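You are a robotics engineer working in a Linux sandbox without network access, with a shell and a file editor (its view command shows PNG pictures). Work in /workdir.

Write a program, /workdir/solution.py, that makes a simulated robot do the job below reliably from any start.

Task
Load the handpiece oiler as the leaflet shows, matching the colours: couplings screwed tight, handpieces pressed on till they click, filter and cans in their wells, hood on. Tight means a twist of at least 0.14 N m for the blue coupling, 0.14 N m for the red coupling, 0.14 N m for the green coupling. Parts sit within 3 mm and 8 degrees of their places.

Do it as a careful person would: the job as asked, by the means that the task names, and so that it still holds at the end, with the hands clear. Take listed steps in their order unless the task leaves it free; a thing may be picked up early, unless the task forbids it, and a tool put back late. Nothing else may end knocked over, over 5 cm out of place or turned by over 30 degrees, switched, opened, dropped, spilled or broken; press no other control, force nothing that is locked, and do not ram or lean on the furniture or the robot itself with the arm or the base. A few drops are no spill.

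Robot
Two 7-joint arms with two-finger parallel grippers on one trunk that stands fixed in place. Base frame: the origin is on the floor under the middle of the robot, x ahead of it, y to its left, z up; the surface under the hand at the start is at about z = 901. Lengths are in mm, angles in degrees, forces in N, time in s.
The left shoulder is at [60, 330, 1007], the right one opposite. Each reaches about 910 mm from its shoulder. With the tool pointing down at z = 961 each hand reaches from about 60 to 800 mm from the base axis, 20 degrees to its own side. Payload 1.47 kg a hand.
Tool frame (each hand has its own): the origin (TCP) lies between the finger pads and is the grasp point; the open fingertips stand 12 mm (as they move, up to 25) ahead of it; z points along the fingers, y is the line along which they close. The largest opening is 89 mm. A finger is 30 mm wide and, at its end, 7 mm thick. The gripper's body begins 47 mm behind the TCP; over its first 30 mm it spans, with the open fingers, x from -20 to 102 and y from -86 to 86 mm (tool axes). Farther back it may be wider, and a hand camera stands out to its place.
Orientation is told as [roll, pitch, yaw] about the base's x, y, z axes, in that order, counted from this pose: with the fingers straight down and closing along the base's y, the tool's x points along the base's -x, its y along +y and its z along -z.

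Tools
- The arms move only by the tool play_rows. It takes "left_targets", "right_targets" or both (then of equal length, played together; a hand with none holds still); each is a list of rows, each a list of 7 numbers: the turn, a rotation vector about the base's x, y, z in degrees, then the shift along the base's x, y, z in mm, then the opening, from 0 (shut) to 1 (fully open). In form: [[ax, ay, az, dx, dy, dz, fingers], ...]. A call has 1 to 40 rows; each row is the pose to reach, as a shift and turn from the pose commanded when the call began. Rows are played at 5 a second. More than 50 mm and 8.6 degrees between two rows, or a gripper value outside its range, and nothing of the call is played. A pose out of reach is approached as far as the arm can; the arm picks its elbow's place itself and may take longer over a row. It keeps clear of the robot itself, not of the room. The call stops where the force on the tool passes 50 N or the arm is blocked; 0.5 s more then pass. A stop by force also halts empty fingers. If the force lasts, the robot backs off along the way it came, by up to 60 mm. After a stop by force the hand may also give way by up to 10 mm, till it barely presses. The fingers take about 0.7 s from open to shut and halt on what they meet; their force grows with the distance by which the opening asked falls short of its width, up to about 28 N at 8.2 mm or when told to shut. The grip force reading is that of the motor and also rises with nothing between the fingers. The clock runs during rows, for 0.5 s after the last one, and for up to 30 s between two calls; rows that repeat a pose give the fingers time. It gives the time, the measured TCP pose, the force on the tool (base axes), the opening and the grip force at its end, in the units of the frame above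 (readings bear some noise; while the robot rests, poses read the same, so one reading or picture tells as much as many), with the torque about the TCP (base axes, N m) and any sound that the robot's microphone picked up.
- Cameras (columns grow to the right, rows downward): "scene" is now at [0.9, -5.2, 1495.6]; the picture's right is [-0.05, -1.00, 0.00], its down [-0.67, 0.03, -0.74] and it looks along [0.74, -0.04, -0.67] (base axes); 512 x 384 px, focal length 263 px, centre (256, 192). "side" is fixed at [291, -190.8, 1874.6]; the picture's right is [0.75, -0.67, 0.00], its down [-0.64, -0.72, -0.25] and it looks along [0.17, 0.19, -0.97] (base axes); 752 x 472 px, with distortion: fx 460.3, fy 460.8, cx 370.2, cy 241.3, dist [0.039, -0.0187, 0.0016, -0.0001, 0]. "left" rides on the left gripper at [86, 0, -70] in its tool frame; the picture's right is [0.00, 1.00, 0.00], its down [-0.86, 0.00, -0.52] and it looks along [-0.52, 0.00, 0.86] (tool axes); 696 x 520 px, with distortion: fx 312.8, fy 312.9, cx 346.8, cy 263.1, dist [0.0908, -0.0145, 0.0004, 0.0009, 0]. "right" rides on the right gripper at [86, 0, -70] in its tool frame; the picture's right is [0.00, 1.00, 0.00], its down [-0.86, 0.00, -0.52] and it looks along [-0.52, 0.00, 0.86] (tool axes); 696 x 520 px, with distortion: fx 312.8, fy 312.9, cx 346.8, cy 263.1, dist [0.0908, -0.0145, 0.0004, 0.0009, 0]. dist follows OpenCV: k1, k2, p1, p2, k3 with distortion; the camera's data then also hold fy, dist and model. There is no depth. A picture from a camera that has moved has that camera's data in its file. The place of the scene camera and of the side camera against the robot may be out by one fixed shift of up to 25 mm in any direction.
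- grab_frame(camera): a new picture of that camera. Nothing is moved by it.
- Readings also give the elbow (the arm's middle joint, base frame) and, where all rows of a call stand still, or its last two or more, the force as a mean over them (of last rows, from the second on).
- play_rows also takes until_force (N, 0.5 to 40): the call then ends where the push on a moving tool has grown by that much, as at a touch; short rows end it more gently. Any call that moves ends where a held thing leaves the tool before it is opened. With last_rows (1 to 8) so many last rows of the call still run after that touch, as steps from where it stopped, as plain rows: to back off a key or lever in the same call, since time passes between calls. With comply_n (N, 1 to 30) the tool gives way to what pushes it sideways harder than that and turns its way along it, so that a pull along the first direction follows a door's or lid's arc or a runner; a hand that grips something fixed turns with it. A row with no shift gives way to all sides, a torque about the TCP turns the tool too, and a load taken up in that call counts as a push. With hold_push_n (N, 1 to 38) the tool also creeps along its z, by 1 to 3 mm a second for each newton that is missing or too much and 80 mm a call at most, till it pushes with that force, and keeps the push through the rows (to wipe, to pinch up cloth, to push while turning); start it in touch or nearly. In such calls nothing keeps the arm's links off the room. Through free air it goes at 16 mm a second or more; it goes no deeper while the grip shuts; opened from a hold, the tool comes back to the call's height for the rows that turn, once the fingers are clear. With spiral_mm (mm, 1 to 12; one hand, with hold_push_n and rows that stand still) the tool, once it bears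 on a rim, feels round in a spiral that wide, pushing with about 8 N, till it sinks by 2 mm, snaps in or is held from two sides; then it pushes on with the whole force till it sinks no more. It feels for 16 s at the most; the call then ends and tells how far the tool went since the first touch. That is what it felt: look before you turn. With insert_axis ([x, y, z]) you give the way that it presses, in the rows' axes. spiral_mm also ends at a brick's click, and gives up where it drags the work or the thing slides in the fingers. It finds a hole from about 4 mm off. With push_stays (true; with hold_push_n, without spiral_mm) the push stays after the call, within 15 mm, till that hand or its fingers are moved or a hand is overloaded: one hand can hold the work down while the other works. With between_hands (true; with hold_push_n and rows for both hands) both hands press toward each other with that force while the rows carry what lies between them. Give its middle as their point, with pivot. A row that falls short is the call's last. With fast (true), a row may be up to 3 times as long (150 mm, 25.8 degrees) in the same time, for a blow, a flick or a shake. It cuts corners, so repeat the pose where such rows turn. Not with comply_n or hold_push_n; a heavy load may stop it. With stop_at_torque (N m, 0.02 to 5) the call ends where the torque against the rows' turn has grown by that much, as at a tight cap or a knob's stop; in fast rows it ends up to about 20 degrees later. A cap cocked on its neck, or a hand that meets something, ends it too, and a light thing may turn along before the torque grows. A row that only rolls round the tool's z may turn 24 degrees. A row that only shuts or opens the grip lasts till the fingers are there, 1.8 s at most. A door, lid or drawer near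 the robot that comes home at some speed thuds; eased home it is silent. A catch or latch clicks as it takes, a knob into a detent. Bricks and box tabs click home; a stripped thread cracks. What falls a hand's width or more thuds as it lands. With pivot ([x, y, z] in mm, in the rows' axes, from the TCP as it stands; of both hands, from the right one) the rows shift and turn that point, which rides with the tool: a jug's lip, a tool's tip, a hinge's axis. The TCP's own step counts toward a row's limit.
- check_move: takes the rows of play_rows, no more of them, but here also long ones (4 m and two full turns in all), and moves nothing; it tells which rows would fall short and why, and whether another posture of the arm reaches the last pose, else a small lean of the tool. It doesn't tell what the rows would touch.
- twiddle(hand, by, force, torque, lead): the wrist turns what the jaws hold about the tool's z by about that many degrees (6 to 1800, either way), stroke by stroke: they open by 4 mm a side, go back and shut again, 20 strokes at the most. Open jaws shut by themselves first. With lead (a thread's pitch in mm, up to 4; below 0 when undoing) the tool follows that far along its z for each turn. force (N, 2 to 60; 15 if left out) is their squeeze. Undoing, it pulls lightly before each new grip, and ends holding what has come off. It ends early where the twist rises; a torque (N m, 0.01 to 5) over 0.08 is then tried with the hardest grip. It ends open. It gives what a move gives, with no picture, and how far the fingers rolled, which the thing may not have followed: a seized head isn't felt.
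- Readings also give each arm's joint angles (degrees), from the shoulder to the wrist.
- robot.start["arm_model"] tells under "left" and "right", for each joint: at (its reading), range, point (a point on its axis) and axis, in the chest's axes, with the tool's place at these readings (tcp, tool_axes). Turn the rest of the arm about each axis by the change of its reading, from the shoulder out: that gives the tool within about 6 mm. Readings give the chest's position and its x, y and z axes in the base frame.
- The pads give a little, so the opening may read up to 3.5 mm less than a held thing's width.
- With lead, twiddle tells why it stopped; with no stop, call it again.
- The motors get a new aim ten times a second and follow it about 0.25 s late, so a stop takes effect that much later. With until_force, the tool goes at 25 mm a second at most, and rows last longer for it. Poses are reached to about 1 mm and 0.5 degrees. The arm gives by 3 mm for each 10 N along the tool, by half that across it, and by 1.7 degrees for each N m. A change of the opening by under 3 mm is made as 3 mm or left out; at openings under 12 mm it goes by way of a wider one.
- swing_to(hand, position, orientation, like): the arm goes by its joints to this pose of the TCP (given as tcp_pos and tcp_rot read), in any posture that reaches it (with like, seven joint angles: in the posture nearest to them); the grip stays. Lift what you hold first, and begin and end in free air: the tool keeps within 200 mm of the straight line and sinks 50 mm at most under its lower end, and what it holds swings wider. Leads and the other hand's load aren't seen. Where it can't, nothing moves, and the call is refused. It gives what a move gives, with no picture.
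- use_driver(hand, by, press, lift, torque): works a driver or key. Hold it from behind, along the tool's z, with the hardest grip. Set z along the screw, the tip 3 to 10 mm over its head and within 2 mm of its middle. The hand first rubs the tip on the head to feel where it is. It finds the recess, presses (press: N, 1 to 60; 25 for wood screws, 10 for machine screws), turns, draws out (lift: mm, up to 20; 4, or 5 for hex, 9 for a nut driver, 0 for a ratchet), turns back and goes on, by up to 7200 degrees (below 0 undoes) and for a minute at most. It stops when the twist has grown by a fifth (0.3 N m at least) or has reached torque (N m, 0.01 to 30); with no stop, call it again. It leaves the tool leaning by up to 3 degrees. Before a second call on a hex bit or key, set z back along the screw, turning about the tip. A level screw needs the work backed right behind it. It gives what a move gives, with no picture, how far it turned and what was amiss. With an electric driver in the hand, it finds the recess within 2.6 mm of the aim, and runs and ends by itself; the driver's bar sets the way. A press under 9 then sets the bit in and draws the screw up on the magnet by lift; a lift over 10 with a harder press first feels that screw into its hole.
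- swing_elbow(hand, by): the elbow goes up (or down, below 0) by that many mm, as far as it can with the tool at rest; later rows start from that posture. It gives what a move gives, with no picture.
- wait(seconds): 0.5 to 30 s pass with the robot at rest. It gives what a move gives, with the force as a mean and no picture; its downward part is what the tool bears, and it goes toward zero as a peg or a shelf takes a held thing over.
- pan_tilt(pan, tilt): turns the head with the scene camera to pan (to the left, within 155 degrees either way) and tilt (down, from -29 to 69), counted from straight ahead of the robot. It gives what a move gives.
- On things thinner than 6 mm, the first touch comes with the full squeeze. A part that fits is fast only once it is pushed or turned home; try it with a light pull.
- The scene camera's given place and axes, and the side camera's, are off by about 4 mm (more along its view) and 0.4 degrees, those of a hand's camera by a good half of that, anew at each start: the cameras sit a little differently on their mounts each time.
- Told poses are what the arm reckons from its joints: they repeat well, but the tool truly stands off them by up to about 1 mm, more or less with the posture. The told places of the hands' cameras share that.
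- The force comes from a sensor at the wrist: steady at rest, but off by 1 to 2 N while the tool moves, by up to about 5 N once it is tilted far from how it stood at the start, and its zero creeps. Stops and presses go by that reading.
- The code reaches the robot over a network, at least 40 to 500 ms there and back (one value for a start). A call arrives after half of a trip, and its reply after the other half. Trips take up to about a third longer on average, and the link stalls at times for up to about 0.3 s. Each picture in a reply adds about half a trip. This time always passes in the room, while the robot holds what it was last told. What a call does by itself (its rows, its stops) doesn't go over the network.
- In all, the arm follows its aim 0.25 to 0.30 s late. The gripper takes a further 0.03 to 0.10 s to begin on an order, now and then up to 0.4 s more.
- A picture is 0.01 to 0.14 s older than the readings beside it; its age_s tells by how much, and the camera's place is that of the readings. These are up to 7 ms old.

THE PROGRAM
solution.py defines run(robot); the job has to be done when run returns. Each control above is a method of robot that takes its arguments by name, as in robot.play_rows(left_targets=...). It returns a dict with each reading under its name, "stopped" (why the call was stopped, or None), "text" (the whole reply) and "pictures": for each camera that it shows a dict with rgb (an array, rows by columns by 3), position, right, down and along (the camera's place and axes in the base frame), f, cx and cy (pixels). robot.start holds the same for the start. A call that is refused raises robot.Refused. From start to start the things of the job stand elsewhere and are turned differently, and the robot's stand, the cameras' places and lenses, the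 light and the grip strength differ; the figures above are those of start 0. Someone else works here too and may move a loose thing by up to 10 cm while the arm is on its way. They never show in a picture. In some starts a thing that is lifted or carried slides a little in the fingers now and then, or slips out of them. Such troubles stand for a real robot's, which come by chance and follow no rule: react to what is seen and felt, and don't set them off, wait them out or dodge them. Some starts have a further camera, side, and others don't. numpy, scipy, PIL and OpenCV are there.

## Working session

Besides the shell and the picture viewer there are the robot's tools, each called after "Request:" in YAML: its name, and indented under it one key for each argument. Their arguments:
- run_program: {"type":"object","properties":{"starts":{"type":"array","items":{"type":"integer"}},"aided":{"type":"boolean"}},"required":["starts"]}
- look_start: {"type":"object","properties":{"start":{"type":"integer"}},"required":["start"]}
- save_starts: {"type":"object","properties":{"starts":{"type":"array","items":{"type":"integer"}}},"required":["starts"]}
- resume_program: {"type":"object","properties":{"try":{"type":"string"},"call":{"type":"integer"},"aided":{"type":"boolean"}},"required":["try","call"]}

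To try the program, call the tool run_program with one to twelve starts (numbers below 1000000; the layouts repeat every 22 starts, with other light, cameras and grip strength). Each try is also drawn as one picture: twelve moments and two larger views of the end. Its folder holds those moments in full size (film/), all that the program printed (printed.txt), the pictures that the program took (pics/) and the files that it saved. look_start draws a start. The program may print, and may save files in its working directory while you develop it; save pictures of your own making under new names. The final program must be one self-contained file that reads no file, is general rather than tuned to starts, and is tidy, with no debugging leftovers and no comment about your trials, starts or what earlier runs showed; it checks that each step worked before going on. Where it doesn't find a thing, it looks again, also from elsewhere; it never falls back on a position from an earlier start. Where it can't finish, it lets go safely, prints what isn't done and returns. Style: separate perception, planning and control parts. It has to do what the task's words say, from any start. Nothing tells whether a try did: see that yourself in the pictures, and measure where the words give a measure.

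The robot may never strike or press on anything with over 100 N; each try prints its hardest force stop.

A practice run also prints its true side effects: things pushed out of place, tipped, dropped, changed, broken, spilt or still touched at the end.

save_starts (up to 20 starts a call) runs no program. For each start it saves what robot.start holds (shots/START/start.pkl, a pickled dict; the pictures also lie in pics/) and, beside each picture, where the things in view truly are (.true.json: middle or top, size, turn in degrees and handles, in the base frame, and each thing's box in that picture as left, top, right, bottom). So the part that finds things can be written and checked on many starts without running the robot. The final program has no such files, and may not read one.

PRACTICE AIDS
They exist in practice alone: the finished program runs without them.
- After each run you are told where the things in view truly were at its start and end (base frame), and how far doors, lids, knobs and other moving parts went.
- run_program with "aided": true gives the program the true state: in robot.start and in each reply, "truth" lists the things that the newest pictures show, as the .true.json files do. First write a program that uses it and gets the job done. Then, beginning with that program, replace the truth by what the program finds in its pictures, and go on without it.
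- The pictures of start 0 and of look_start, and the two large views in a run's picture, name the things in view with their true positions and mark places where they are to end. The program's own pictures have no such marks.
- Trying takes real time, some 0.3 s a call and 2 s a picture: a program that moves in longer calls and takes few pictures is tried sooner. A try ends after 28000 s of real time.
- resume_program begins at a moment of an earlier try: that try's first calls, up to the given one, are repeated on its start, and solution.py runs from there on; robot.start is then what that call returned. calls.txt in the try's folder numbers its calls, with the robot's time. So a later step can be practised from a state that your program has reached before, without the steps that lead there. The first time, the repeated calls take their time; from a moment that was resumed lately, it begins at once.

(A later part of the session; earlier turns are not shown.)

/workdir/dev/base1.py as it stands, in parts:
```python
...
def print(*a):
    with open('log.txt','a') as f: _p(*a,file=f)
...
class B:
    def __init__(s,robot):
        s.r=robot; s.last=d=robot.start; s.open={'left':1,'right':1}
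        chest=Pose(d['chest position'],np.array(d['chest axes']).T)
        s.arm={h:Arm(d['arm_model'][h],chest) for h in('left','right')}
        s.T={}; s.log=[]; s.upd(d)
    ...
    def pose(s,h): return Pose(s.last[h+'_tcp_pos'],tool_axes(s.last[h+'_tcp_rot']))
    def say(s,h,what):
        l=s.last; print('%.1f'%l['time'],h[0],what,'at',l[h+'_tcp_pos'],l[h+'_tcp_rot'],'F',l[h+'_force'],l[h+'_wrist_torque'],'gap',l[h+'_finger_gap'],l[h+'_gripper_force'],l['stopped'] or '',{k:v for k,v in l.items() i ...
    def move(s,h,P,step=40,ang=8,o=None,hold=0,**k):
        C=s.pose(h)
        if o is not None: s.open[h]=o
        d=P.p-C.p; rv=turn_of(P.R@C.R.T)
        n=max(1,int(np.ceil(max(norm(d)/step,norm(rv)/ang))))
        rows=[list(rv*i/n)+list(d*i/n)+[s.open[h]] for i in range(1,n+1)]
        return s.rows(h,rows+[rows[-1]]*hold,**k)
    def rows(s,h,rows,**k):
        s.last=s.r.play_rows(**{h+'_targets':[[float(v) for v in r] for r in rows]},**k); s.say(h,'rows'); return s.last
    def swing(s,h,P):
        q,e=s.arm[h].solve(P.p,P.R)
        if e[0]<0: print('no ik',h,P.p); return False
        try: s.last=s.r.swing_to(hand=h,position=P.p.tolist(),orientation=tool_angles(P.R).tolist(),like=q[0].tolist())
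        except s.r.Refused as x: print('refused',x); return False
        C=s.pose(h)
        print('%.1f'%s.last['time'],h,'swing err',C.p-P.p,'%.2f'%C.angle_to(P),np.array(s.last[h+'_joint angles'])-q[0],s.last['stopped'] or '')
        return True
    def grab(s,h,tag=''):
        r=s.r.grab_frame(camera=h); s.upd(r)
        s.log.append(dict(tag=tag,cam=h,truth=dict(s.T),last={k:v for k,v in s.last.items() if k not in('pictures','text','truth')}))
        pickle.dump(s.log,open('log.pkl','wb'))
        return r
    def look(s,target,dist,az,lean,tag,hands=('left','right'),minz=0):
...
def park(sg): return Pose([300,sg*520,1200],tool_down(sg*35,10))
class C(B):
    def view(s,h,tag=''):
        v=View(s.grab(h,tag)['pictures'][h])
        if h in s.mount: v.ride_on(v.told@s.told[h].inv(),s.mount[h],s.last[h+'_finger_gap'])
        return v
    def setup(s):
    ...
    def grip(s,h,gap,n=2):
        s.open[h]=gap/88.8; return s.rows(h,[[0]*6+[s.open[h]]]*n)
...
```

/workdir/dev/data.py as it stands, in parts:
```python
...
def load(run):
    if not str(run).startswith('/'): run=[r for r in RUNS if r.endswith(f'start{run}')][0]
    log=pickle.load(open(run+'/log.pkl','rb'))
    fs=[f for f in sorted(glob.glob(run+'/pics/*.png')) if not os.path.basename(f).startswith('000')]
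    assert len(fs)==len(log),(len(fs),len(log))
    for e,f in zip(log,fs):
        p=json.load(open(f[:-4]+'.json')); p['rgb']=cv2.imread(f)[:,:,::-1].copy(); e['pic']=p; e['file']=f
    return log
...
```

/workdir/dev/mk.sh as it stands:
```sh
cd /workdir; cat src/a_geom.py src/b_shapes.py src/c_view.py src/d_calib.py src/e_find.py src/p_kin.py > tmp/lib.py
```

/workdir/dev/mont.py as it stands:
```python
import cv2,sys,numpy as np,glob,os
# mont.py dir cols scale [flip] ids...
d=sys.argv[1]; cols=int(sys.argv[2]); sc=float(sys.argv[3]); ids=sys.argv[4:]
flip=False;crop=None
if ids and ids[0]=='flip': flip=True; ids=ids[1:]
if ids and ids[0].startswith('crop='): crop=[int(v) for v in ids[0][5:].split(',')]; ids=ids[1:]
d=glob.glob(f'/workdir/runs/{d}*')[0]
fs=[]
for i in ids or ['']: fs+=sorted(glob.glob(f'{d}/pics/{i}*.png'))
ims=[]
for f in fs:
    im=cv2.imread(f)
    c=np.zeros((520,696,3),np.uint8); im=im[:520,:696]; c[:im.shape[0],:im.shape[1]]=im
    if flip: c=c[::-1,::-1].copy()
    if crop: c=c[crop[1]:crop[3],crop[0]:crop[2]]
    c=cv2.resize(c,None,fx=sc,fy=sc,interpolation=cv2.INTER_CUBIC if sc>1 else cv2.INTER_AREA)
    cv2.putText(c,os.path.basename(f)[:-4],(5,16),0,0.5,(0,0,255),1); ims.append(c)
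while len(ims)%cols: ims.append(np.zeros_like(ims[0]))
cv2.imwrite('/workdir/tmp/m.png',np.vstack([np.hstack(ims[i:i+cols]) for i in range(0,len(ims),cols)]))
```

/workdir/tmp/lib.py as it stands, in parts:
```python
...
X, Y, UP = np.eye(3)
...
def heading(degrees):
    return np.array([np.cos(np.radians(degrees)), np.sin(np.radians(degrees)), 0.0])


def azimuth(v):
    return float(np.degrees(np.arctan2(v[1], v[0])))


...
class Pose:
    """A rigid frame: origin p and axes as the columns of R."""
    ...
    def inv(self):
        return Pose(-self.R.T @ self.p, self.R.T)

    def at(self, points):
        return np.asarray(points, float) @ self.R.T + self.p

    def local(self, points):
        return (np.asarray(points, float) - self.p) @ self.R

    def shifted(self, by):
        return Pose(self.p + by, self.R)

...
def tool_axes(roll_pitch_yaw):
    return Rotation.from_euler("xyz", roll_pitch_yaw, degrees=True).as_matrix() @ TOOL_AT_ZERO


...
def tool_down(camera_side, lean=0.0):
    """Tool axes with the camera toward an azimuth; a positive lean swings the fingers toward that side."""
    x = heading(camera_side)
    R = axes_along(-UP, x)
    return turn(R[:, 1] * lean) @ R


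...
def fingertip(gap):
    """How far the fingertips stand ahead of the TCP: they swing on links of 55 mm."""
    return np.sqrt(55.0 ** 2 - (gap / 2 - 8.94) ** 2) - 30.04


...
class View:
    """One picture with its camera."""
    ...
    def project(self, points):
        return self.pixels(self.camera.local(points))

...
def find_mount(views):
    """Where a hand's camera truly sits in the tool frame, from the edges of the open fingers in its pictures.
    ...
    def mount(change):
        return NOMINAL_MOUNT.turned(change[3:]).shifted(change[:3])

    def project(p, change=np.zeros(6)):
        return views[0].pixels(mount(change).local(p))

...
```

View /workdir/tmp/m.png

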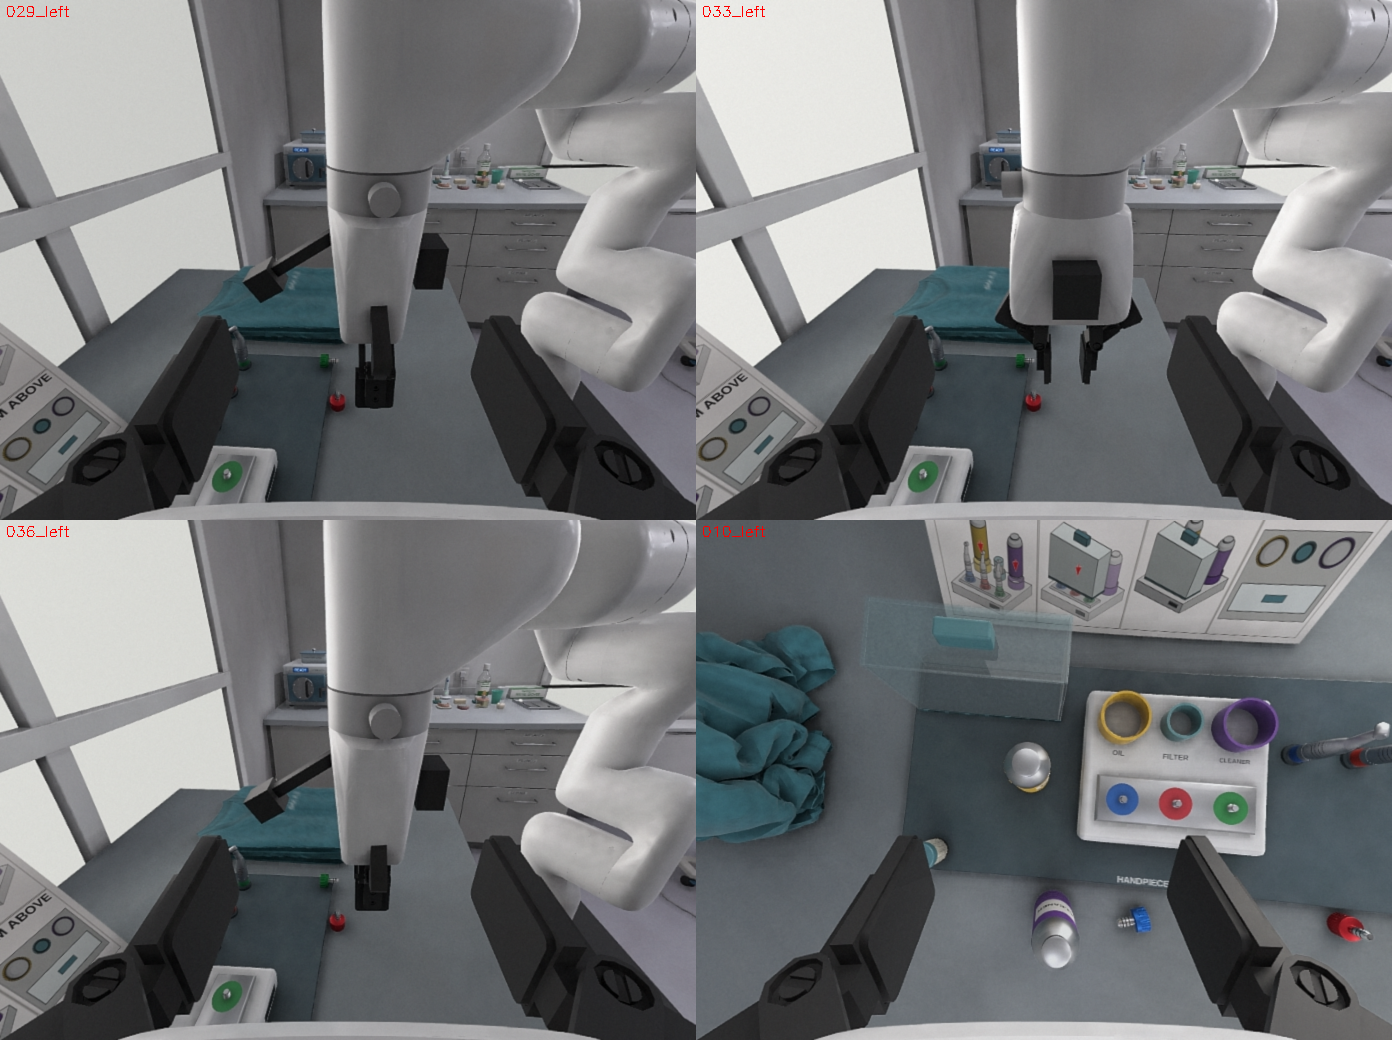

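```bash
cd /workdir && cut -c1-260 runs/007_start0/log.txt | sed -n '28,140p'
```

```text
53.8 right swing err [-0.5 -0.3 -0.4] 0.25 [ 0.2 -0.2  0.   0.3 -0.2 -0.2  0.3] 
58.0 left swing err [ 0.8 -0.5 -1. ] 0.22 [ 1.2  0.1 -0.6  0.  -0.5 -0.   0.8] 
59.6 r rows at [399.5, -120.3, 1129.8] [0.1, 0.2, 179.8] F [0.2, 0.1, 0.2] [-0.01, 0.03, 0.01] gap 88.8 0.1  
62.4 right swing err [0.4 0.1 0.6] 0.22 [ 2.4  0.  -3.1  0.   0.9 -0.  -0.6] 
spin -120 [  1.3 -44.  -47.1] 0.8966480446927374
67.5 right swing err [-0.  -0.   0.8] 0.10 [-3.  -0.   3.8 -0.  -1.2 -0.   0.7] 
spin 0 [-142.4  -37.5  -23.9] 0.8543956043956044
72.7 right swing err [0.4 0.4 0.1] 0.24 [ 0.9  0.2 -1.2 -0.3  0.5  0.2  0. ] 
spin 120 [ -79.7 -142.7  -28.6] 0.915068493150685
77.6 right swing err [-0.1 -0.3 -0. ] 0.24 [-1.6 -0.1  1.4  0.1  0.6 -0.  -0.4] 
79.3 r rows at [440.9, -248.2, 985.2] [-0.2, 0.1, -170.0] F [0.3, 0.0, 0.4] [0.01, 0.04, 0.01] gap 54.8 0.1  
refit [ 439.1 -248.6  902.1] 0.8165137614678899
80.9 r rows at [439.3, -248.1, 931.0] [0.4, -0.1, -170.1] F [0.3, 0.3, 2.6] [-0.02, -0.01, 0.01] gap 55.1 0.5  
   err [20. 47. 99.] 0.42
81.9 r rows at [438.9, -248.5, 931.0] [0.1, 0.4, -169.8] F [1.5, 0.5, 4.1] [-0.11, -0.06, 0.07] gap 55.1 1.0  
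   err [-20.   7.  99.] 0.46
83.0 r rows at [439.2, -248.9, 931.1] [-0.2, -0.2, -169.9] F [-1.4, -1.4, 7.6] [-0.2, -0.06, -0.03] gap 55.5 1.7  
   err [ 10. -33. 109.] 0.30
84.0 r rows at [439.5, -249.5, 930.5] [0.2, 0.2, -169.9] F [0.3, -1.1, 7.1] [-0.19, -0.06, 0.0] gap 55.5 1.3  
85.6 r rows at [440.7, -249.7, 934.0] [0.4, 0.7, -170.3] F [-0.8, -2.6, 13.3] [-0.26, -0.1, -0.05] gap 24.1 27.5  
87.8 r rows at [439.1, -249.0, 1036.8] [-0.1, -0.1, -170.1] F [0.7, -0.2, -0.4] [0.03, 0.09, 0.01] gap 24.1 28.0  
90.7 right swing err [-0.3 -1.1  1. ] 0.14 [-1.2 -0.   1.4 -0.2 -0.4  0.3  0.3] 
92.6 r rows at [569.5, -61.0, 995.7] [0.0, -0.2, 179.9] F [0.4, -0.2, -0.1] [0.04, 0.05, 0.01] gap 24.1 28.2  
   err [ 71. 101. -84.] 0.22
93.5 r rows at [568.4, -61.8, 996.8] [0.0, 0.3, -179.6] F [0.4, -0.1, -0.3] [0.02, 0.06, 0.01] gap 24.1 28.5  
   err [-39.  21.  26.] 0.50
94.6 r rows at [568.6, -61.9, 996.4] [0.0, -0.2, 179.9] F [0.7, 0.0, 0.0] [0.0, 0.09, 0.0] gap 24.1 27.8  
   err [-19.  11. -14.] 0.22
95.7 r rows at [569.4, -61.9, 996.5] [0.0, 0.3, 179.9] F [0.2, -0.2, -0.1] [0.03, 0.02, 0.01] gap 24.1 28.0  
98.8 r rows at [569.3, -63.1, 988.2] [0.1, 0.4, 179.9] F [1.0, -0.8, 0.4] [0.01, 0.12, 0.02] gap 23.7 27.2 stopped in row 9 (right hand): the force on the tool changed by as much as was asked; the commanded pose now lies on the row's line, as far along as the 
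time: 98.8
left_tcp_pos: [300.7, 519.6, 1199.1]
left_tcp_rot: [0.0, 9.9, -144.8]
left_force: [0.0, -0.1, -0.3]
left_wrist_torque: [0.03, 0.0, 0.0]
left_finger_gap: 88.8
left_gripper_force: 0.1
left_joint angles: [-37.7, -35.4, -0.6, 112.3, 0.2, 93.2, -3.0]
left_elbow: [-41.0, 253.1, 1276.0]
right_tcp_pos: [569.3, -63.1, 988.2]
right_tcp_rot: [0.1, 0.4, 179.9]
right_force: [1.0, -0.8, 0.4]
right_wrist_torque: [0.01, 0.12, 0.02]
right_finger_gap: 23.7
right_gripper_force: 27.2
right_joint angles: [26.6, 19.7, 1.4, 88.1, -0.8, 72.0, 28.4]
right_elbow: [192.0, -263.0, 1264.9]
right joints allow a turn about the tool's z of: [150.0, -210.0]
chest position: [-0.0, 0.2, 1007.0]
chest axes: [[1.0, 0.0, 0.0], [0.0, 1.0, 0.0], [0.0, 0.0, 1.0]]
head pan, tilt: [-2.9, 42.1]
stopped in row 9 (right hand): the force on the tool changed by as much as was asked; the commanded pose now lies on the row's line, as far along as the tool got
base over plate [ 0.5 -1.1  9.7]
100.0 r wait at [569.5, -63.1, 988.1] [0.1, -0.1, 179.9] F [0.7, -2.5, 0.5] [0.02, 0.11, 0.03] gap 23.7 27.0  
149.4 r twiddle at [568.8, -62.8, 986.9] [0.3, 0.3, 179.6] F [0.5, -0.2, -0.1] [0.03, 0.08, 0.0] gap 36.6 0.0  {'fingers rolled': 720.0, 'strokes': 6}
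53.1, 1276.0]
right_tcp_pos: [568.8, -62.8, 986.9]
right_tcp_rot: [0.3, 0.3, 179.6]
right_force: [0.5, -0.2, -0.1]
right_mean force: [0.58, -0.04, -0.01]
right_wrist_torque: [0.03, 0.08, 0.0]
right_finger_gap: 36.6
right_gripper_force: 0.0
right_joint angles: [22.7, 19.8, 6.2, 88.2, -2.6, 71.9, 29.8]
right_elbow: [195.2, -267.1, 1265.0]
chest position: [-0.0, 0.2, 1007.0]
chest axes: [[1.0, 0.0, 0.0], [0.0, 1.0, 0.0], [0.0, 0.0, 1.0]]
head pan, tilt: [-2.9, 42.1]
fingers rolled: 720.0
strokes: 6
base over plate [ 0.  -0.8  8.4]
{'name': 'red coupling', 'centre': [568.0, -63.0, 969.0], 'size': [24.0, 24.0, 32.0], 'yaw': 125.0, 'tilt': 0, 'foot_top_z': [953.0, 985.0]}
196.8 r twiddle at [568.0, -62.7, 986.1] [0.9, 0.4, -165.0] F [0.2, 0.0, 0.2] [0.01, 0.04, 0.0] gap 35.5 0.0 the twist at the wrist rose to the torque asked for {'fingers rolled': 568.0, 'strokes': 6}
_rot: [0.9, 0.4, -165.0]
right_force: [0.2, 0.0, 0.2]
right_mean force: [0.39, -0.09, -0.12]
right_wrist_torque: [0.01, 0.04, 0.0]
right_finger_gap: 35.5
right_gripper_force: 0.0
right_joint angles: [20.3, 19.7, 9.5, 88.6, -4.4, 71.7, 15.7]
right_elbow: [196.1, -271.0, 1265.2]
chest position: [-0.0, 0.2, 1007.0]
chest axes: [[1.0, 0.0, 0.0], [0.0, 1.0, 0.0], [0.0, 0.0, 1.0]]
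head pan, tilt: [-2.9, 42.1]
fingers rolled: 568.0
strokes: 6
stopped: the twist at the wrist rose to the torque asked for
base over plate [-0.8 -0.7  7.6]
{'name': 'red coupling', 'centre': [568.0, -63.0, 967.0], 'size': [24.0, 24.0, 32.0], 'yaw': -90.0, 'tilt': 0, 'foot_top_z': [951.0, 984.0]}
198.6 r rows at [568.0, -62.7, 986.1] [0.9, 0.4, -165.0] F [0.5, -0.3, -0.1] [0.05, 0.06, 0.0] gap 49.6 0.0  
200.1 r rows at [567.6, -62.6, 1115.0] [0.9, 0.4, -165.0] F [0.5, 0.0, -1.0] [0.01, 0.07, 0.0] gap 49.6 0.1  
{'name': 'red coupling', 'centre': [568.0, -63.0, 967.0], 'size': [24.0, 24.0, 32.0], 'yaw': -90.0, 'tilt': 0, 'foot_top_z': [951.0, 984.0]}
201.9 right swing err [ 0.2 -0.3  1.1] 0.26 [-0.7  0.3  0.9 -0.6 -0.3  0.5 -0. ] 
refit [ 619.3 -268.6  913. ] 0.6491228070175439
203.8 r rows at [621.2, -269.7, 1046.8] [0.1, -0.2, 175.2] F [0.6, -0.1, -0.4] [0.03, 0.09, 0.0] gap 44.8 0.1  
205.2 r rows at [619.7, -268.3, 966.1] [0.0, 0.3, 175.7] F [0.2, -0.1, 2.0] [0.14, 0.03, 0.01] gap 44.8 0.6  
   err [ 36.  33. 119.] 0.40
206.2 r rows at [619.7, -268.6, 965.4] [-0.4, -0.1, 175.2] F [0.2, -0.3, 3.2] [0.22, 0.04, 0.01] gap 44.8 0.5  
   err [36.  3. 49.] 0.47
207.2 r rows at [619.1, -268.9, 965.2] [-0.3, 0.1, 175.6] F [0.8, -1.0, 3.4] [0.32, 0.03, -0.03] gap 44.8 0.5  
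   err [-24. -27.  29.] 0.36
208.1 r rows at [619.4, -268.7, 965.6] [0.2, 0.3, 175.5] F [0.6, -1.1, 5.0] [0.4, 0.01, -0.02] gap 44.8 0.7  
210.1 r rows at [619.3, -269.2, 965.7] [0.6, -0.1, 175.4] F [0.0, -1.4, 5.0] [0.03, 0.08, 0.0] gap 18.5 28.2  
211.4 r rows at [619.1, -268.7, 966.8] [0.6, -0.3, 175.4] F [1.3, -0.6, -1.0] [0.01, 0.03, 0.0] gap 18.5 27.9  
212.8 r rows at [618.8, -268.8, 972.5] [0.6, -0.3, 175.4] F [0.6, -0.3, -0.9] [0.05, 0.09, 0.0] gap 18.5 28.1  
214.2 r rows at [619.0, -268.8, 977.6] [0.6, -0.3, 175.4] F [0.3, -0.2, -0.6] [0.03, 0.03, -0.01] gap 18.5 28.2  
215.6 r rows at [618.8, -268.8, 982.6] [0.6, -0.3, 175.4] F [0.2, -0.3, -0.6] [0.05, 0.02, -0.01] gap 18.5 28.1  
217.0 r rows at [618.8, -268.2, 1076.4] [0.6, -0.5, 175.4] F [0.4, -0.2, -1.6] [0.03, 0.07, 0.0] gap 18.5 28.1  
218.8 right swing err [-0.7  0.5  0.8] 0.40 [-0.3 -0.   0.6 -0.1 -0.6  0.1  0.3] 
219.9 r rows at [569.3, -62.5, 1041.8] [-0.5, 0.0, 175.5] F [0.5, -0.1, -0.9] [0.03, 0.07, 0.0] gap 18.5 28.3  
   err [ 51. -49. -71.] 0.50
220.9 r rows at [569.3, -62.3, 1042.9] [0.1, 0.0, 175.5] F [0.5, -0.2, -0.8] [0.05, 0.05, 0.0] gap 18.5 27.6  
   err [ 51. -29.  39.] 0.12
```

```bash
cd /workdir && sh dev/mk.sh && cat > tmp/g.py <<'E'
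import sys; sys.path[:0]=['dev','tmp']
from data import *
import lib
from lib import *
L=load('/workdir/runs/007_start0'); st=pickle.load(open("shots/0/start.pkl",'rb'))
h='left'
told=Pose(st[h+'_tcp_pos'],tool_axes(st[h+'_tcp_rot'])).inv()@View(st['pictures'][h]).told
m,_=find_mount([View(e['pic']) for e in L if e['cam']==h and e['tag']=='survey'])
out=[]
for k,e in enumerate([e for e in L if e['tag']=='gripper'][:2]):
    v=View(e['pic']); v.camera=v.told@told.inv()@m
    T=Pose(e['last']['right_tcp_pos'],tool_axes(e['last']['right_tcp_rot'])); print(T.local(v.camera.p),e['last']['right_finger_gap'])
    a=np.arange(-120,120,1/3); z=np.arange(-300,40,1/3)
    A,Z=np.meshgrid(a,z)
    P=np.stack([A,0*A,Z],-1) if k!=1 else np.stack([0*A,A,Z],-1)
    px=v.project(T.at(P)).astype(np.float32)
    im=cv2.remap(e['pic']['rgb'][:,:,::-1].copy(),px,None,cv2.INTER_CUBIC); im=(255*(im/255.)**0.6).astype(np.uint8)
    ov=im.copy()
    for x in range(-120,120,20): cv2.line(ov,((x+120)*3,0),((x+120)*3,1020),(0,0,255),1); cv2.putText(im,str(x),((x+120)*3+2,1010),0,0.4,(0,255,255),1)
    for x in range(-300,40,20): cv2.line(ov,(0,(x+300)*3),(720,(x+300)*3),(0,0,255),1); cv2.putText(im,str(x),(0,(x+300)*3-2),0,0.4,(0,255,255),1)
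    out.append(cv2.addWeighted(im,.7,ov,.3,0))
cv2.imwrite('tmp/m.png',np.hstack(out))
print(st['arm_model']['right'])
E
python tmp/g.py
```

```text
[  22.95645097 -235.90981933 -214.60078412] 88.8
[-234.35273127  -23.52918078 -215.38629069] 29.6
{'at': [66.83, -26.34, -25.33, 97.36, -11.37, 106.42, -139.4], 'range': [[-175.0, 175.0], [-116.0, 118.0], [-175.0, 175.0], [-3.0, 181.0], [-175.0, 175.0], [-95.0, 178.0], [-175.0, 175.0]], 'point': [[60.0, -330.0, 0.0], [60.0, -330.0, 0.0], [8.8, -449.5, 262.6], [46.2, -419.3, 283.6], [289.4, -231.2, 453.4], [289.4, -231.2, 453.4], [347.1, -181.7, 356.4]], 'axis': [[0.0, 0.0, 1.0], [-0.9194, 0.3934, 0.0], [-0.1746, -0.408, 0.8962], [-0.6802, 0.7081, 0.1898], [0.7285, 0.6239, 0.2829], [-0.6507, 0.7594, 0.0008], [-0.0003, 0.0008, -1.0]], 'slides': [False, False, False, False, False, False, False], 'tcp': [347.0, -181.6, 206.6], 'tool_axes': [[-1.0, 0.0001, 0.0003], [0.0001, 1.0, 0.0008], [-0.0003, 0.0008, -1.0]]}
```

View /workdir/tmp/m.png

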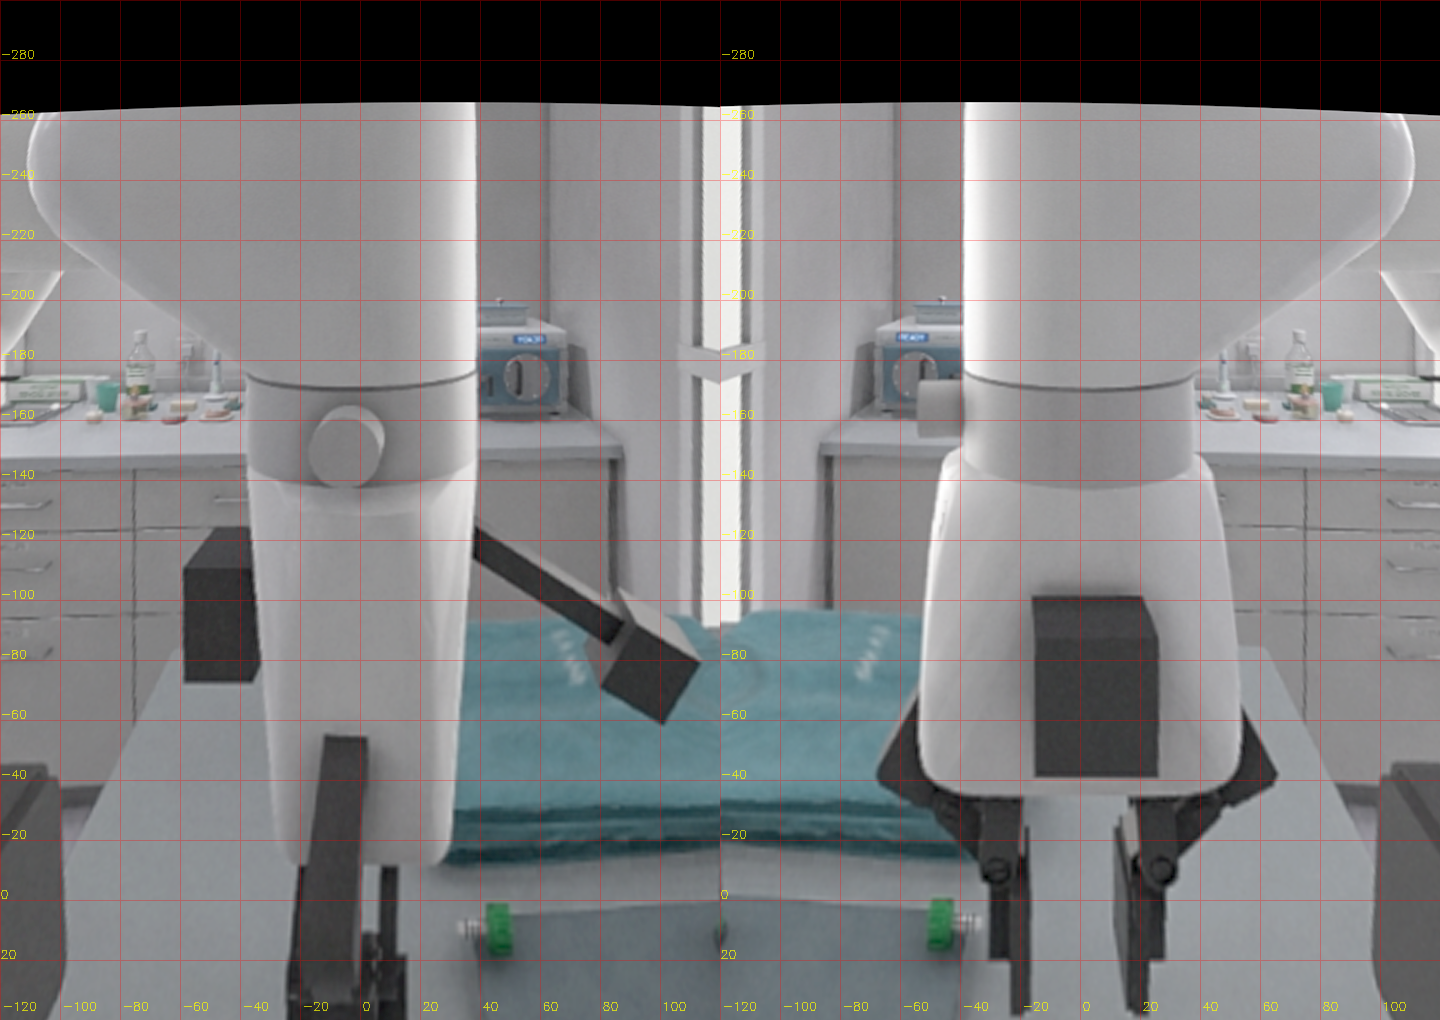

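```bash
cd /workdir && sed -n '100,116p' runs/007_start0/calls.txt | cut -c1-150; cat > tmp/exp.py <<'E'
def run(robot):
    b=C(robot); h='right'; b.open[h]=0; b.mount={}
    b.say(h,'start')
    for f in(8,14,20,26,32,38):
        b.rows(h,[[0]*7]*10,hold_push_n=f); t=b.last['text']; print(f,t[t.index('head pan'):])
        if 'click' in t: break
    b.grab(h); print(b.T['red-ringed handpiece'])
    for i in range(4): b.rows(h,[[0,0,0,0,0,1,0],[0,0,0,0,0,2,0]]+[[0,0,0,0,0,2,0]]*3,until_force=4)
    b.grab(h); print(b.T['red-ringed handpiece'])
E
cat tmp/lib.py dev/base1.py tmp/exp.py > solution.py
```

```text
(no output)
```

```bash
cd /workdir && tail -14 runs/007_start0/calls.txt | cut -c1-150
```

```text
81 218.8 s swing_to
82 219.9 s play_rows
83 220.9 s play_rows
84 221.9 s play_rows
85 222.9 s play_rows
86 223.1 s grab_frame
87 227.8 s play_rows
88 229.8 s play_rows
89 232.2 s play_rows
90 234.4 s play_rows
91 234.7 s grab_frame
92 236.2 s play_rows
93 237.8 s play_rows
94 238.0 s grab_frame
```

Request:
resume_program:
  try: "007_start0"
  call: 87
  aided: true

```text
start 0: the program ran to its end; ended at 253 s after 12 calls; force stops 0; side effects: oiler red handpiece is still touched; picture: runs/008_start0/film.png
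truly, at the start (base frame, mm): oil can middle [602.0, 87.0, 963.0], turned -95.0 degrees; cleaner can middle [447.0, 62.0, 955.0], turned 175.0 degrees; mist filter middle [515.0, 195.0, 935.0], turned -177.0 degrees; splash hood middle [700.0, 134.0, 978.0], turned -95.0 degrees; blue coupling middle [438.0, -26.0, 913.0], turned -79.0 degrees; blue-ringed handpiece middle [626.0, -210.0, 958.0], turned -120.0 degrees; red coupling middle [438.0, -249.0, 918.0], turned 139.0 degrees; red-ringed handpiece middle [622.0, -269.0, 958.0], turned -95.0 degrees; green coupling middle [456.0, -328.0, 921.0], turned 170.0 degrees; green-ringed handpiece middle [617.0, -329.0, 958.0], turned -70.0 degrees; handpiece oiler middle [603.0, -65.0, 938.0], turned -95.0 degrees; handpiece board middle [598.0, -65.0, 916.0], turned -95.0 degrees
truly, at the end (base frame, mm): oil can middle [603.0, 88.0, 963.0], turned -95.0 degrees; cleaner can middle [447.0, 62.0, 955.0], turned 175.0 degrees; mist filter middle [515.0, 196.0, 935.0], turned -177.0 degrees; splash hood middle [700.0, 134.0, 978.0], turned -95.0 degrees; blue coupling middle [438.0, -26.0, 913.0], turned -79.0 degrees; blue-ringed handpiece middle [627.0, -210.0, 958.0], turned -119.0 degrees; red coupling middle [568.0, -62.0, 967.0], turned -90.0 degrees; red-ringed handpiece middle [572.0, -62.0, 1011.0], turned -95.0 degrees; green coupling middle [456.0, -326.0, 921.0], turned 89.0 degrees; green-ringed handpiece middle [617.0, -328.0, 958.0], turned -70.0 degrees; handpiece oiler middle [604.0, -65.0, 938.0], turned -95.0 degrees; handpiece board middle [598.0, -65.0, 916.0], turned -95.0 degrees; leaflet middle [865.0, -25.0, 1031.0], turned -95.0 degrees; rumpled scrub top middle [628.0, 416.0, 945.0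], its own corners (two of the hem, then the upper outer ends) [[629.0, 322.0, 905.0], [610.0, 428.0, 903.0], [750.0, 325.0, 913.0], [563.0, 352.0, 902.0]], the middle of its top edge [669.0, 523.0, 906.0], 12% lying open
```

```bash
cd /workdir && cut -c1-330 runs/008_start0/log.txt; cat runs/008_start0/printed.txt | head
```

```text
227.8 r start at [568.7, -62.9, 1020.0] [0.0, 0.0, 175.5] F [0.3, 0.0, -0.4] [0.01, 0.04, 0.01] gap 18.5 27.8 stopped in row 19 (right hand): the force on the tool changed by as much as was asked; the commanded pose now lies on the row's line, as far along as the tool got {'arm_model': {'left': {'at': [41.0, -10.37, -4.91, 85.99
230.6 r rows at [568.7, -62.8, 1019.9] [0.0, 0.1, 175.5] F [-1.9, -1.4, 6.4] [-0.02, 0.14, 0.01] gap 18.5 28.0  
8 head pan, tilt: [-2.9, 42.1]
233.4 r rows at [568.9, -62.8, 1019.7] [-0.2, 0.4, 175.5] F [-4.3, -2.7, 14.3] [-0.08, 0.2, 0.01] gap 18.5 28.2  
14 head pan, tilt: [-2.9, 42.1]
236.2 r rows at [569.3, -62.7, 1019.2] [-0.3, 0.8, 175.4] F [-3.9, -2.9, 20.1] [-0.14, 0.16, 0.02] gap 18.5 27.7  
20 head pan, tilt: [-2.9, 42.1]
239.2 r rows at [570.3, -62.7, 1014.9] [-0.4, 1.0, 175.4] F [-4.0, -4.0, 23.5] [-0.08, 0.13, 0.01] gap 18.5 28.4  
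26 head pan, tilt: [-2.9, 42.1]
242.0 r rows at [570.2, -63.1, 1010.6] [-0.5, 1.1, 175.4] F [-6.8, -5.4, 31.6] [-0.16, 0.26, 0.01] gap 18.5 28.3  {'heard': 'snap'}
32 head pan, tilt: [-2.9, 42.1]
heard: snap
244.8 r rows at [570.2, -63.1, 1010.4] [-0.7, 1.3, 175.4] F [-9.8, -7.0, 38.1] [-0.17, 0.36, 0.02] gap 18.5 27.5  
38 head pan, tilt: [-2.9, 42.1]
{'name': 'red-ringed handpiece', 'centre': [572.0, -63.0, 1011.0], 'size': [19.0, 25.0, 89.0], 'yaw': -95.0, 'tilt': 0, 'foot_top_z': [966.0, 1055.0]}
247.0 r rows at [570.3, -63.1, 1010.3] [-0.6, 1.3, 175.4] F [-8.8, -6.4, 35.5] [-0.17, 0.3, 0.02] gap 18.5 28.0  
248.8 r rows at [570.4, -63.0, 1010.3] [-0.6, 1.3, 175.4] F [-7.6, -6.0, 33.1] [-0.12, 0.27, 0.01] gap 18.5 28.2  
250.6 r rows at [570.5, -63.0, 1010.3] [-0.6, 1.2, 175.4] F [-6.5, -5.3, 30.4] [-0.1, 0.23, 0.0] gap 18.5 28.0  
252.4 r rows at [570.5, -62.9, 1010.3] [-0.6, 1.1, 175.4] F [-5.5, -4.8, 27.6] [-0.05, 0.19, -0.01] gap 18.5 28.1  
{'name': 'red-ringed handpiece', 'centre': [572.0, -62.0, 1011.0], 'size': [19.0, 25.0, 89.0], 'yaw': -95.0, 'tilt': 0, 'foot_top_z': [966.0, 1055.0]}
```

```bash
cd /workdir && cat > tmp/g.py <<'E'
import sys; sys.path[:0]=['dev','tmp']
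from data import *
L=load(0)
for e in L: print(e['tag'],e['file'][-14:],np.round(e['pic']['position']),np.round(e['pic']['along'],2))
import json,glob
for s in list(range(22))+[22,23,44]:
    T={}
    for f in glob.glob(f'shots/{s}/pics/*.true.json'):
        d=json.load(open(f)); d=d if isinstance(d,list) else d.get('things',d)
        for t in d: T[t['name']]=t
    o=T['handpiece oiler'];b=T.get('handpiece board'); a=np.radians(o['yaw']+90); R=np.array([[np.cos(a),np.sin(a)],[-np.sin(a),np.cos(a)]])
    print(s,o['size'],b and (b['size'],np.round(R@(np.array(b['centre'][:2])-o['centre'][:2]),1),b['yaw']-o['yaw'],o['foot_top_z'][0]-b['foot_top_z'][0]),[T.get(n,{}).get('size') for n in('splash hood','red-ringed handpiece')])
E
python tmp/g.py; python dev/mont.py 007_start0 2 1 091 098 105 114
```

```text
scene /005_scene.png [  -2.    0. 1491.] [ 0.71  0.   -0.71]
survey s/007_left.png [ 443.  330. 1292.] [-0.05  0.   -1.  ]
survey s/009_left.png [ 444.   71. 1293.] [-0.06  0.   -1.  ]
survey s/012_left.png [ 583.   70. 1293.] [-0.06  0.   -1.  ]
survey s/014_left.png [ 582.  330. 1293.] [-0.05 -0.   -1.  ]
survey /018_right.png [ 443. -330. 1292.] [-0.06  0.   -1.  ]
survey /020_right.png [ 442.  -70. 1292.] [-0.06  0.   -1.  ]
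survey /023_right.png [ 582.  -70. 1292.] [-0.06  0.   -1.  ]
survey /025_right.png [ 581. -330. 1292.] [-0.05  0.   -1.  ]
oiler s/030_left.png [ 596.  -61. 1185.] [-0.  0. -1.]
oiler s/033_left.png [ 502.  -52. 1192.] [ 0.35 -0.03 -0.93]
oiler s/036_left.png [ 560.   15. 1191.] [ 0.13 -0.29 -0.95]
oiler s/038_left.png [ 675.  -82. 1164.] [-0.34  0.1  -0.93]
oil can s/041_left.png [ 665.   60. 1199.] [-0.25  0.11 -0.96]
oil can s/043_left.png [ 533.  119. 1218.] [ 0.26 -0.12 -0.96]
cleaner can s/045_left.png [ 504.   23. 1196.] [-0.23  0.16 -0.96]
cleaner can s/048_left.png [ 382.  108. 1219.] [ 0.24 -0.17 -0.96]
mist filter s/050_left.png [ 588.  175. 1195.] [-0.27  0.08 -0.96]
mist filter s/053_left.png [ 433.  220. 1218.] [ 0.28 -0.08 -0.96]
splash hood s/055_left.png [ 640.  153. 1216.] [ 0.34 -0.1  -0.94]
splash hood s/058_left.png [ 675.  168. 1218.] [ 0.15 -0.19 -0.97]
oiler /064_right.png [ 595.  -60. 1183.] [-0.01 -0.   -1.  ]
oiler /067_right.png [ 501.  -52. 1191.] [ 0.36 -0.03 -0.93]
oiler /069_right.png [ 546. -128. 1190.] [ 0.19  0.27 -0.95]
oiler /072_right.png [ 676.  -53. 1164.] [-0.36 -0.03 -0.93]
blue coupling /074_right.png [ 494.   18. 1163.] [-0.22 -0.17 -0.96]
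blue coupling /076_right.png [ 374.  -78. 1180.] [ 0.23  0.18 -0.96]
red coupling /079_right.png [ 507. -235. 1162.] [-0.27 -0.06 -0.96]
red coupling /081_right.png [ 360. -266. 1180.] [ 0.28  0.06 -0.96]
red-ringed handpiece /083_right.png [ 536. -278. 1182.] [ 0.36  0.04 -0.93]
red-ringed handpiece /086_right.png [ 580. -306. 1181.] [ 0.18  0.16 -0.97]
green coupling /088_right.png [ 524. -328. 1161.] [-0.28 -0.   -0.96]
green coupling /090_right.png [ 375. -328. 1183.] [ 0.29 -0.   -0.96]
0 [189.0, 163.0, 58.0] ([590.0, 252.0, 28.0], array([-5. , -0.4]), 0.0, 8.0) [[167.0, 56.0, 138.0], [19.0, 25.0, 89.0]]
1 [191.0, 165.0, 58.0] ([607.0, 269.0, 27.0], array([-6. , -0.8]), 0.0, 8.0) [[169.0, 56.0, 140.0], [19.0, 25.0, 90.0]]Traceback (most recent call last):
  File "/workdir/tmp/g.py", line 11, in <module>
    o=T['handpiece oiler'];b=T.get('handpiece board'); a=np.radians(o['yaw']+90); R=np.array([[np.cos(a),np.sin(a)],[-np.sin(a),np.cos(a)]])
      ~^^^^^^^^^^^^^^^^^^^
KeyError: 'handpiece oiler'
```

View /workdir/tmp/m.png

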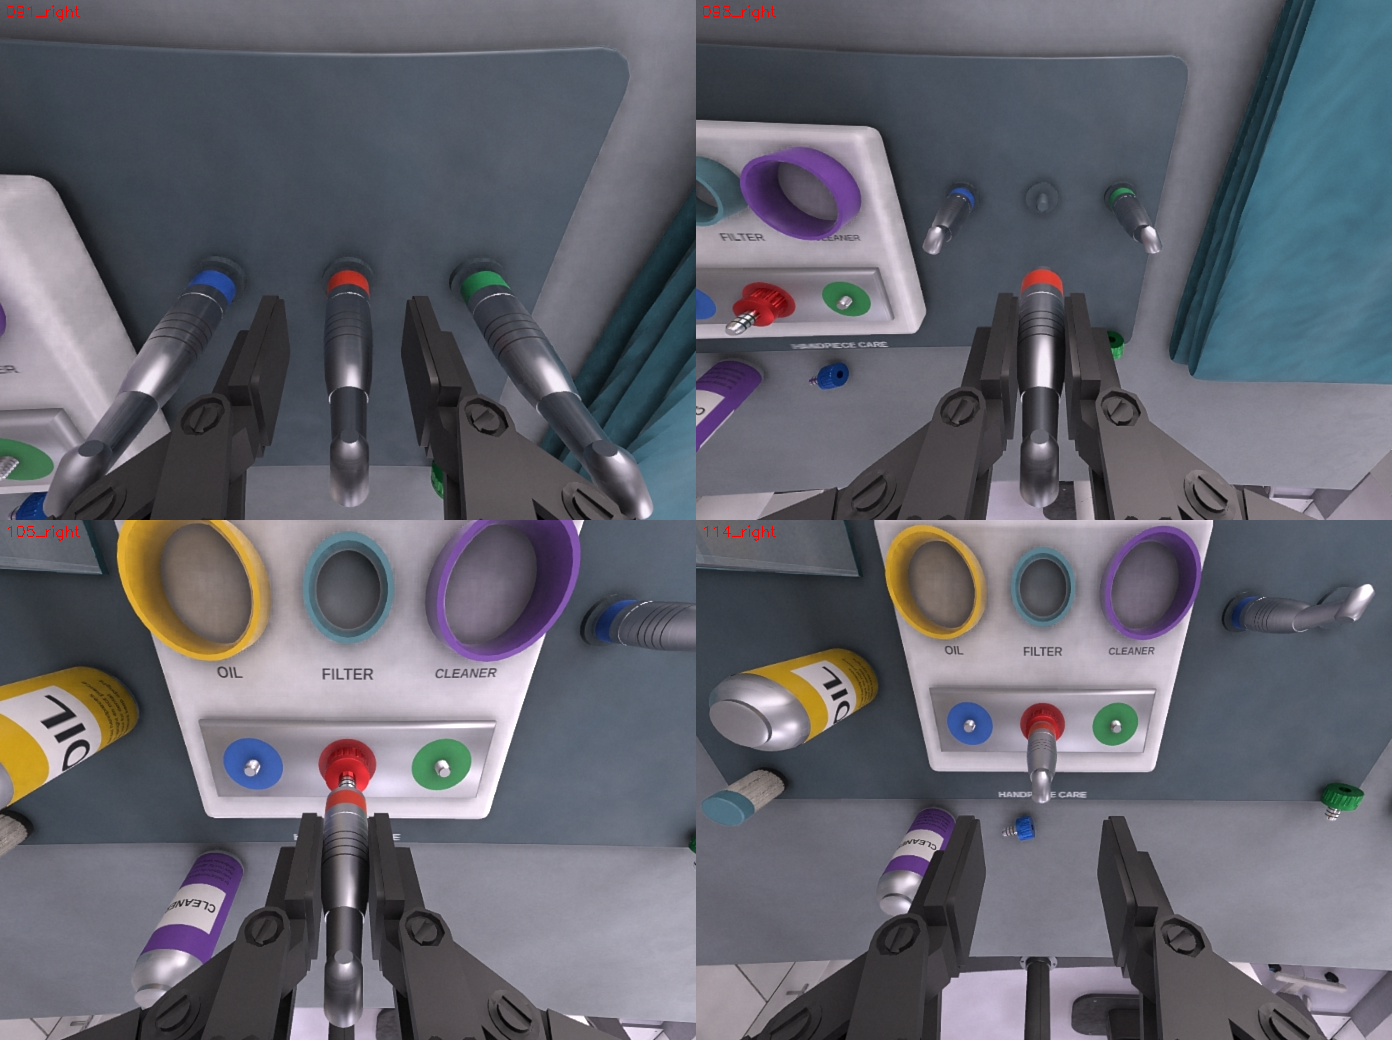

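```bash
cd /workdir && cat > tmp/exp.py <<'E'
def run(robot):
    b=C(robot); b.mount={}
    b.last=robot.wait(seconds=.5); b.grip('right',88.8)
    st=dict(b.last); st['pictures']={h:robot.grab_frame(camera=h)['pictures'][h] for h in b.arm}
    class R:
        start=st
        def __getattr__(s,k): return getattr(robot,k)
    b.r=R(); b.move('right',b.pose('right').shifted([-60,0,60])); b.setup(); O,sc=b.O,b.sc
    pickle.dump(dict(O=(O.p,O.R),sc=sc,m={h:(b.mount[h].p,b.mount[h].R,b.told[h].p,b.told[h].R) for h in b.arm}),open('cal.pkl','wb'))
    S=(O@b.P['red-ringed handpiece'].seat).p; a=azimuth(O.x)
    b.swing('left',Pose([500,150,1200],tool_down(-90,40)))
    b.look(S+UP*50,170,a-90,85,'hp',['left'],1060)
    b.swing('left',Pose([500,150,1200],tool_down(-90,40))); b.swing('left',park(1))
    h='right'
    b.swing(h,Pose([450,-150,1150],tool_down(0,0)))
    for az,d in((-90,75),(180-40,95)):
        P=Pose(S+heading(a+az)*d+UP*85,tool_down(a+az,-35))
        if b.swing(h,P.shifted(UP*80)):
            b.move(h,P); b.view(h,'hp'); b.move(h,P.shifted(UP*80))
    P=Pose(S+O.x*4+UP*(96*sc+25+25),tool_down(a,0)); b.swing(h,P); b.grip(h,0); b.view(h,'top')
    b.move(h,P.shifted(-30*UP),step=2,until_force=3); print('top over seat',b.pose(h).p-S-UP*fingertip(0))
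    for f in(14,22,26,30,34,38):
        b.rows(h,[[0]*7]*10,hold_push_n=f)
        if b.last.get('heard'): break
    b.view(h,'top')
    b.move(h,P.shifted([-50,0,60])); b.grip(h,30)
    for by in(30,100,150):
        b.last=robot.twiddle(hand=h,by=by); b.say(h,'tw')
E
cat tmp/lib.py dev/base1.py tmp/exp.py > solution.py
```

```text
(no output)
```

Request:
resume_program:
  try: "007_start0"
  call: 93
  aided: true

```text
start 0: the program crashed; ended at 273 s after 25 calls; force stops 0; side effects: none; picture: runs/009_start0/film.png
truly, at the start (base frame, mm): oil can middle [602.0, 87.0, 963.0], turned -95.0 degrees; cleaner can middle [447.0, 62.0, 955.0], turned 175.0 degrees; mist filter middle [515.0, 195.0, 935.0], turned -177.0 degrees; splash hood middle [700.0, 134.0, 978.0], turned -95.0 degrees; blue coupling middle [438.0, -26.0, 913.0], turned -79.0 degrees; blue-ringed handpiece middle [626.0, -210.0, 958.0], turned -120.0 degrees; red coupling middle [438.0, -249.0, 918.0], turned 139.0 degrees; red-ringed handpiece middle [622.0, -269.0, 958.0], turned -95.0 degrees; green coupling middle [456.0, -328.0, 921.0], turned 170.0 degrees; green-ringed handpiece middle [617.0, -329.0, 958.0], turned -70.0 degrees; handpiece oiler middle [603.0, -65.0, 938.0], turned -95.0 degrees; handpiece board middle [598.0, -65.0, 916.0], turned -95.0 degrees
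truly, at the end (base frame, mm): oil can middle [602.0, 87.0, 963.0], turned -95.0 degrees; cleaner can middle [447.0, 62.0, 955.0], turned 175.0 degrees; mist filter middle [515.0, 195.0, 935.0], turned -177.0 degrees; splash hood middle [700.0, 134.0, 978.0], turned -95.0 degrees; blue coupling middle [438.0, -26.0, 913.0], turned -79.0 degrees; blue-ringed handpiece middle [626.0, -210.0, 958.0], turned -119.0 degrees; red coupling middle [568.0, -63.0, 967.0], turned -90.0 degrees; red-ringed handpiece middle [571.0, -63.0, 1012.0], turned -95.0 degrees; green coupling middle [456.0, -326.0, 921.0], turned 89.0 degrees; green-ringed handpiece middle [617.0, -329.0, 958.0], turned -70.0 degrees; folded scrub top middle [586.0, -545.0, 930.0]; folded scrub top middle [580.0, -539.0, 911.0]; rumpled scrub top middle [628.0, 416.0, 945.0], its own corners (two of the hem, then the upper outer ends) [[629.0, 322.0, 905.0], [610.0, 428.0, 903.0], [750.0, 325.0, 913.0], [563.0, 352.0, 902.0]], the middle of its top edge [669.0, 523.0, 906.0], 12% lying open
Traceback (most recent call last):
  File "solution.py", line 880, in run
    b.r=R(); b.move('right',b.pose('right').shifted([-60,0,60])); b.setup(); O,sc=b.O,b.sc
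                                                                  ~~~~~~~^^
  File "solution.py", line 857, in setup
    s.O,s.sc=find_oiler(s.V,901); print('oiler',s.O.p,azimuth(s.O.x),s.sc)
    ^^^^^^^^
TypeError: cannot unpack non-iterable NoneType object
```

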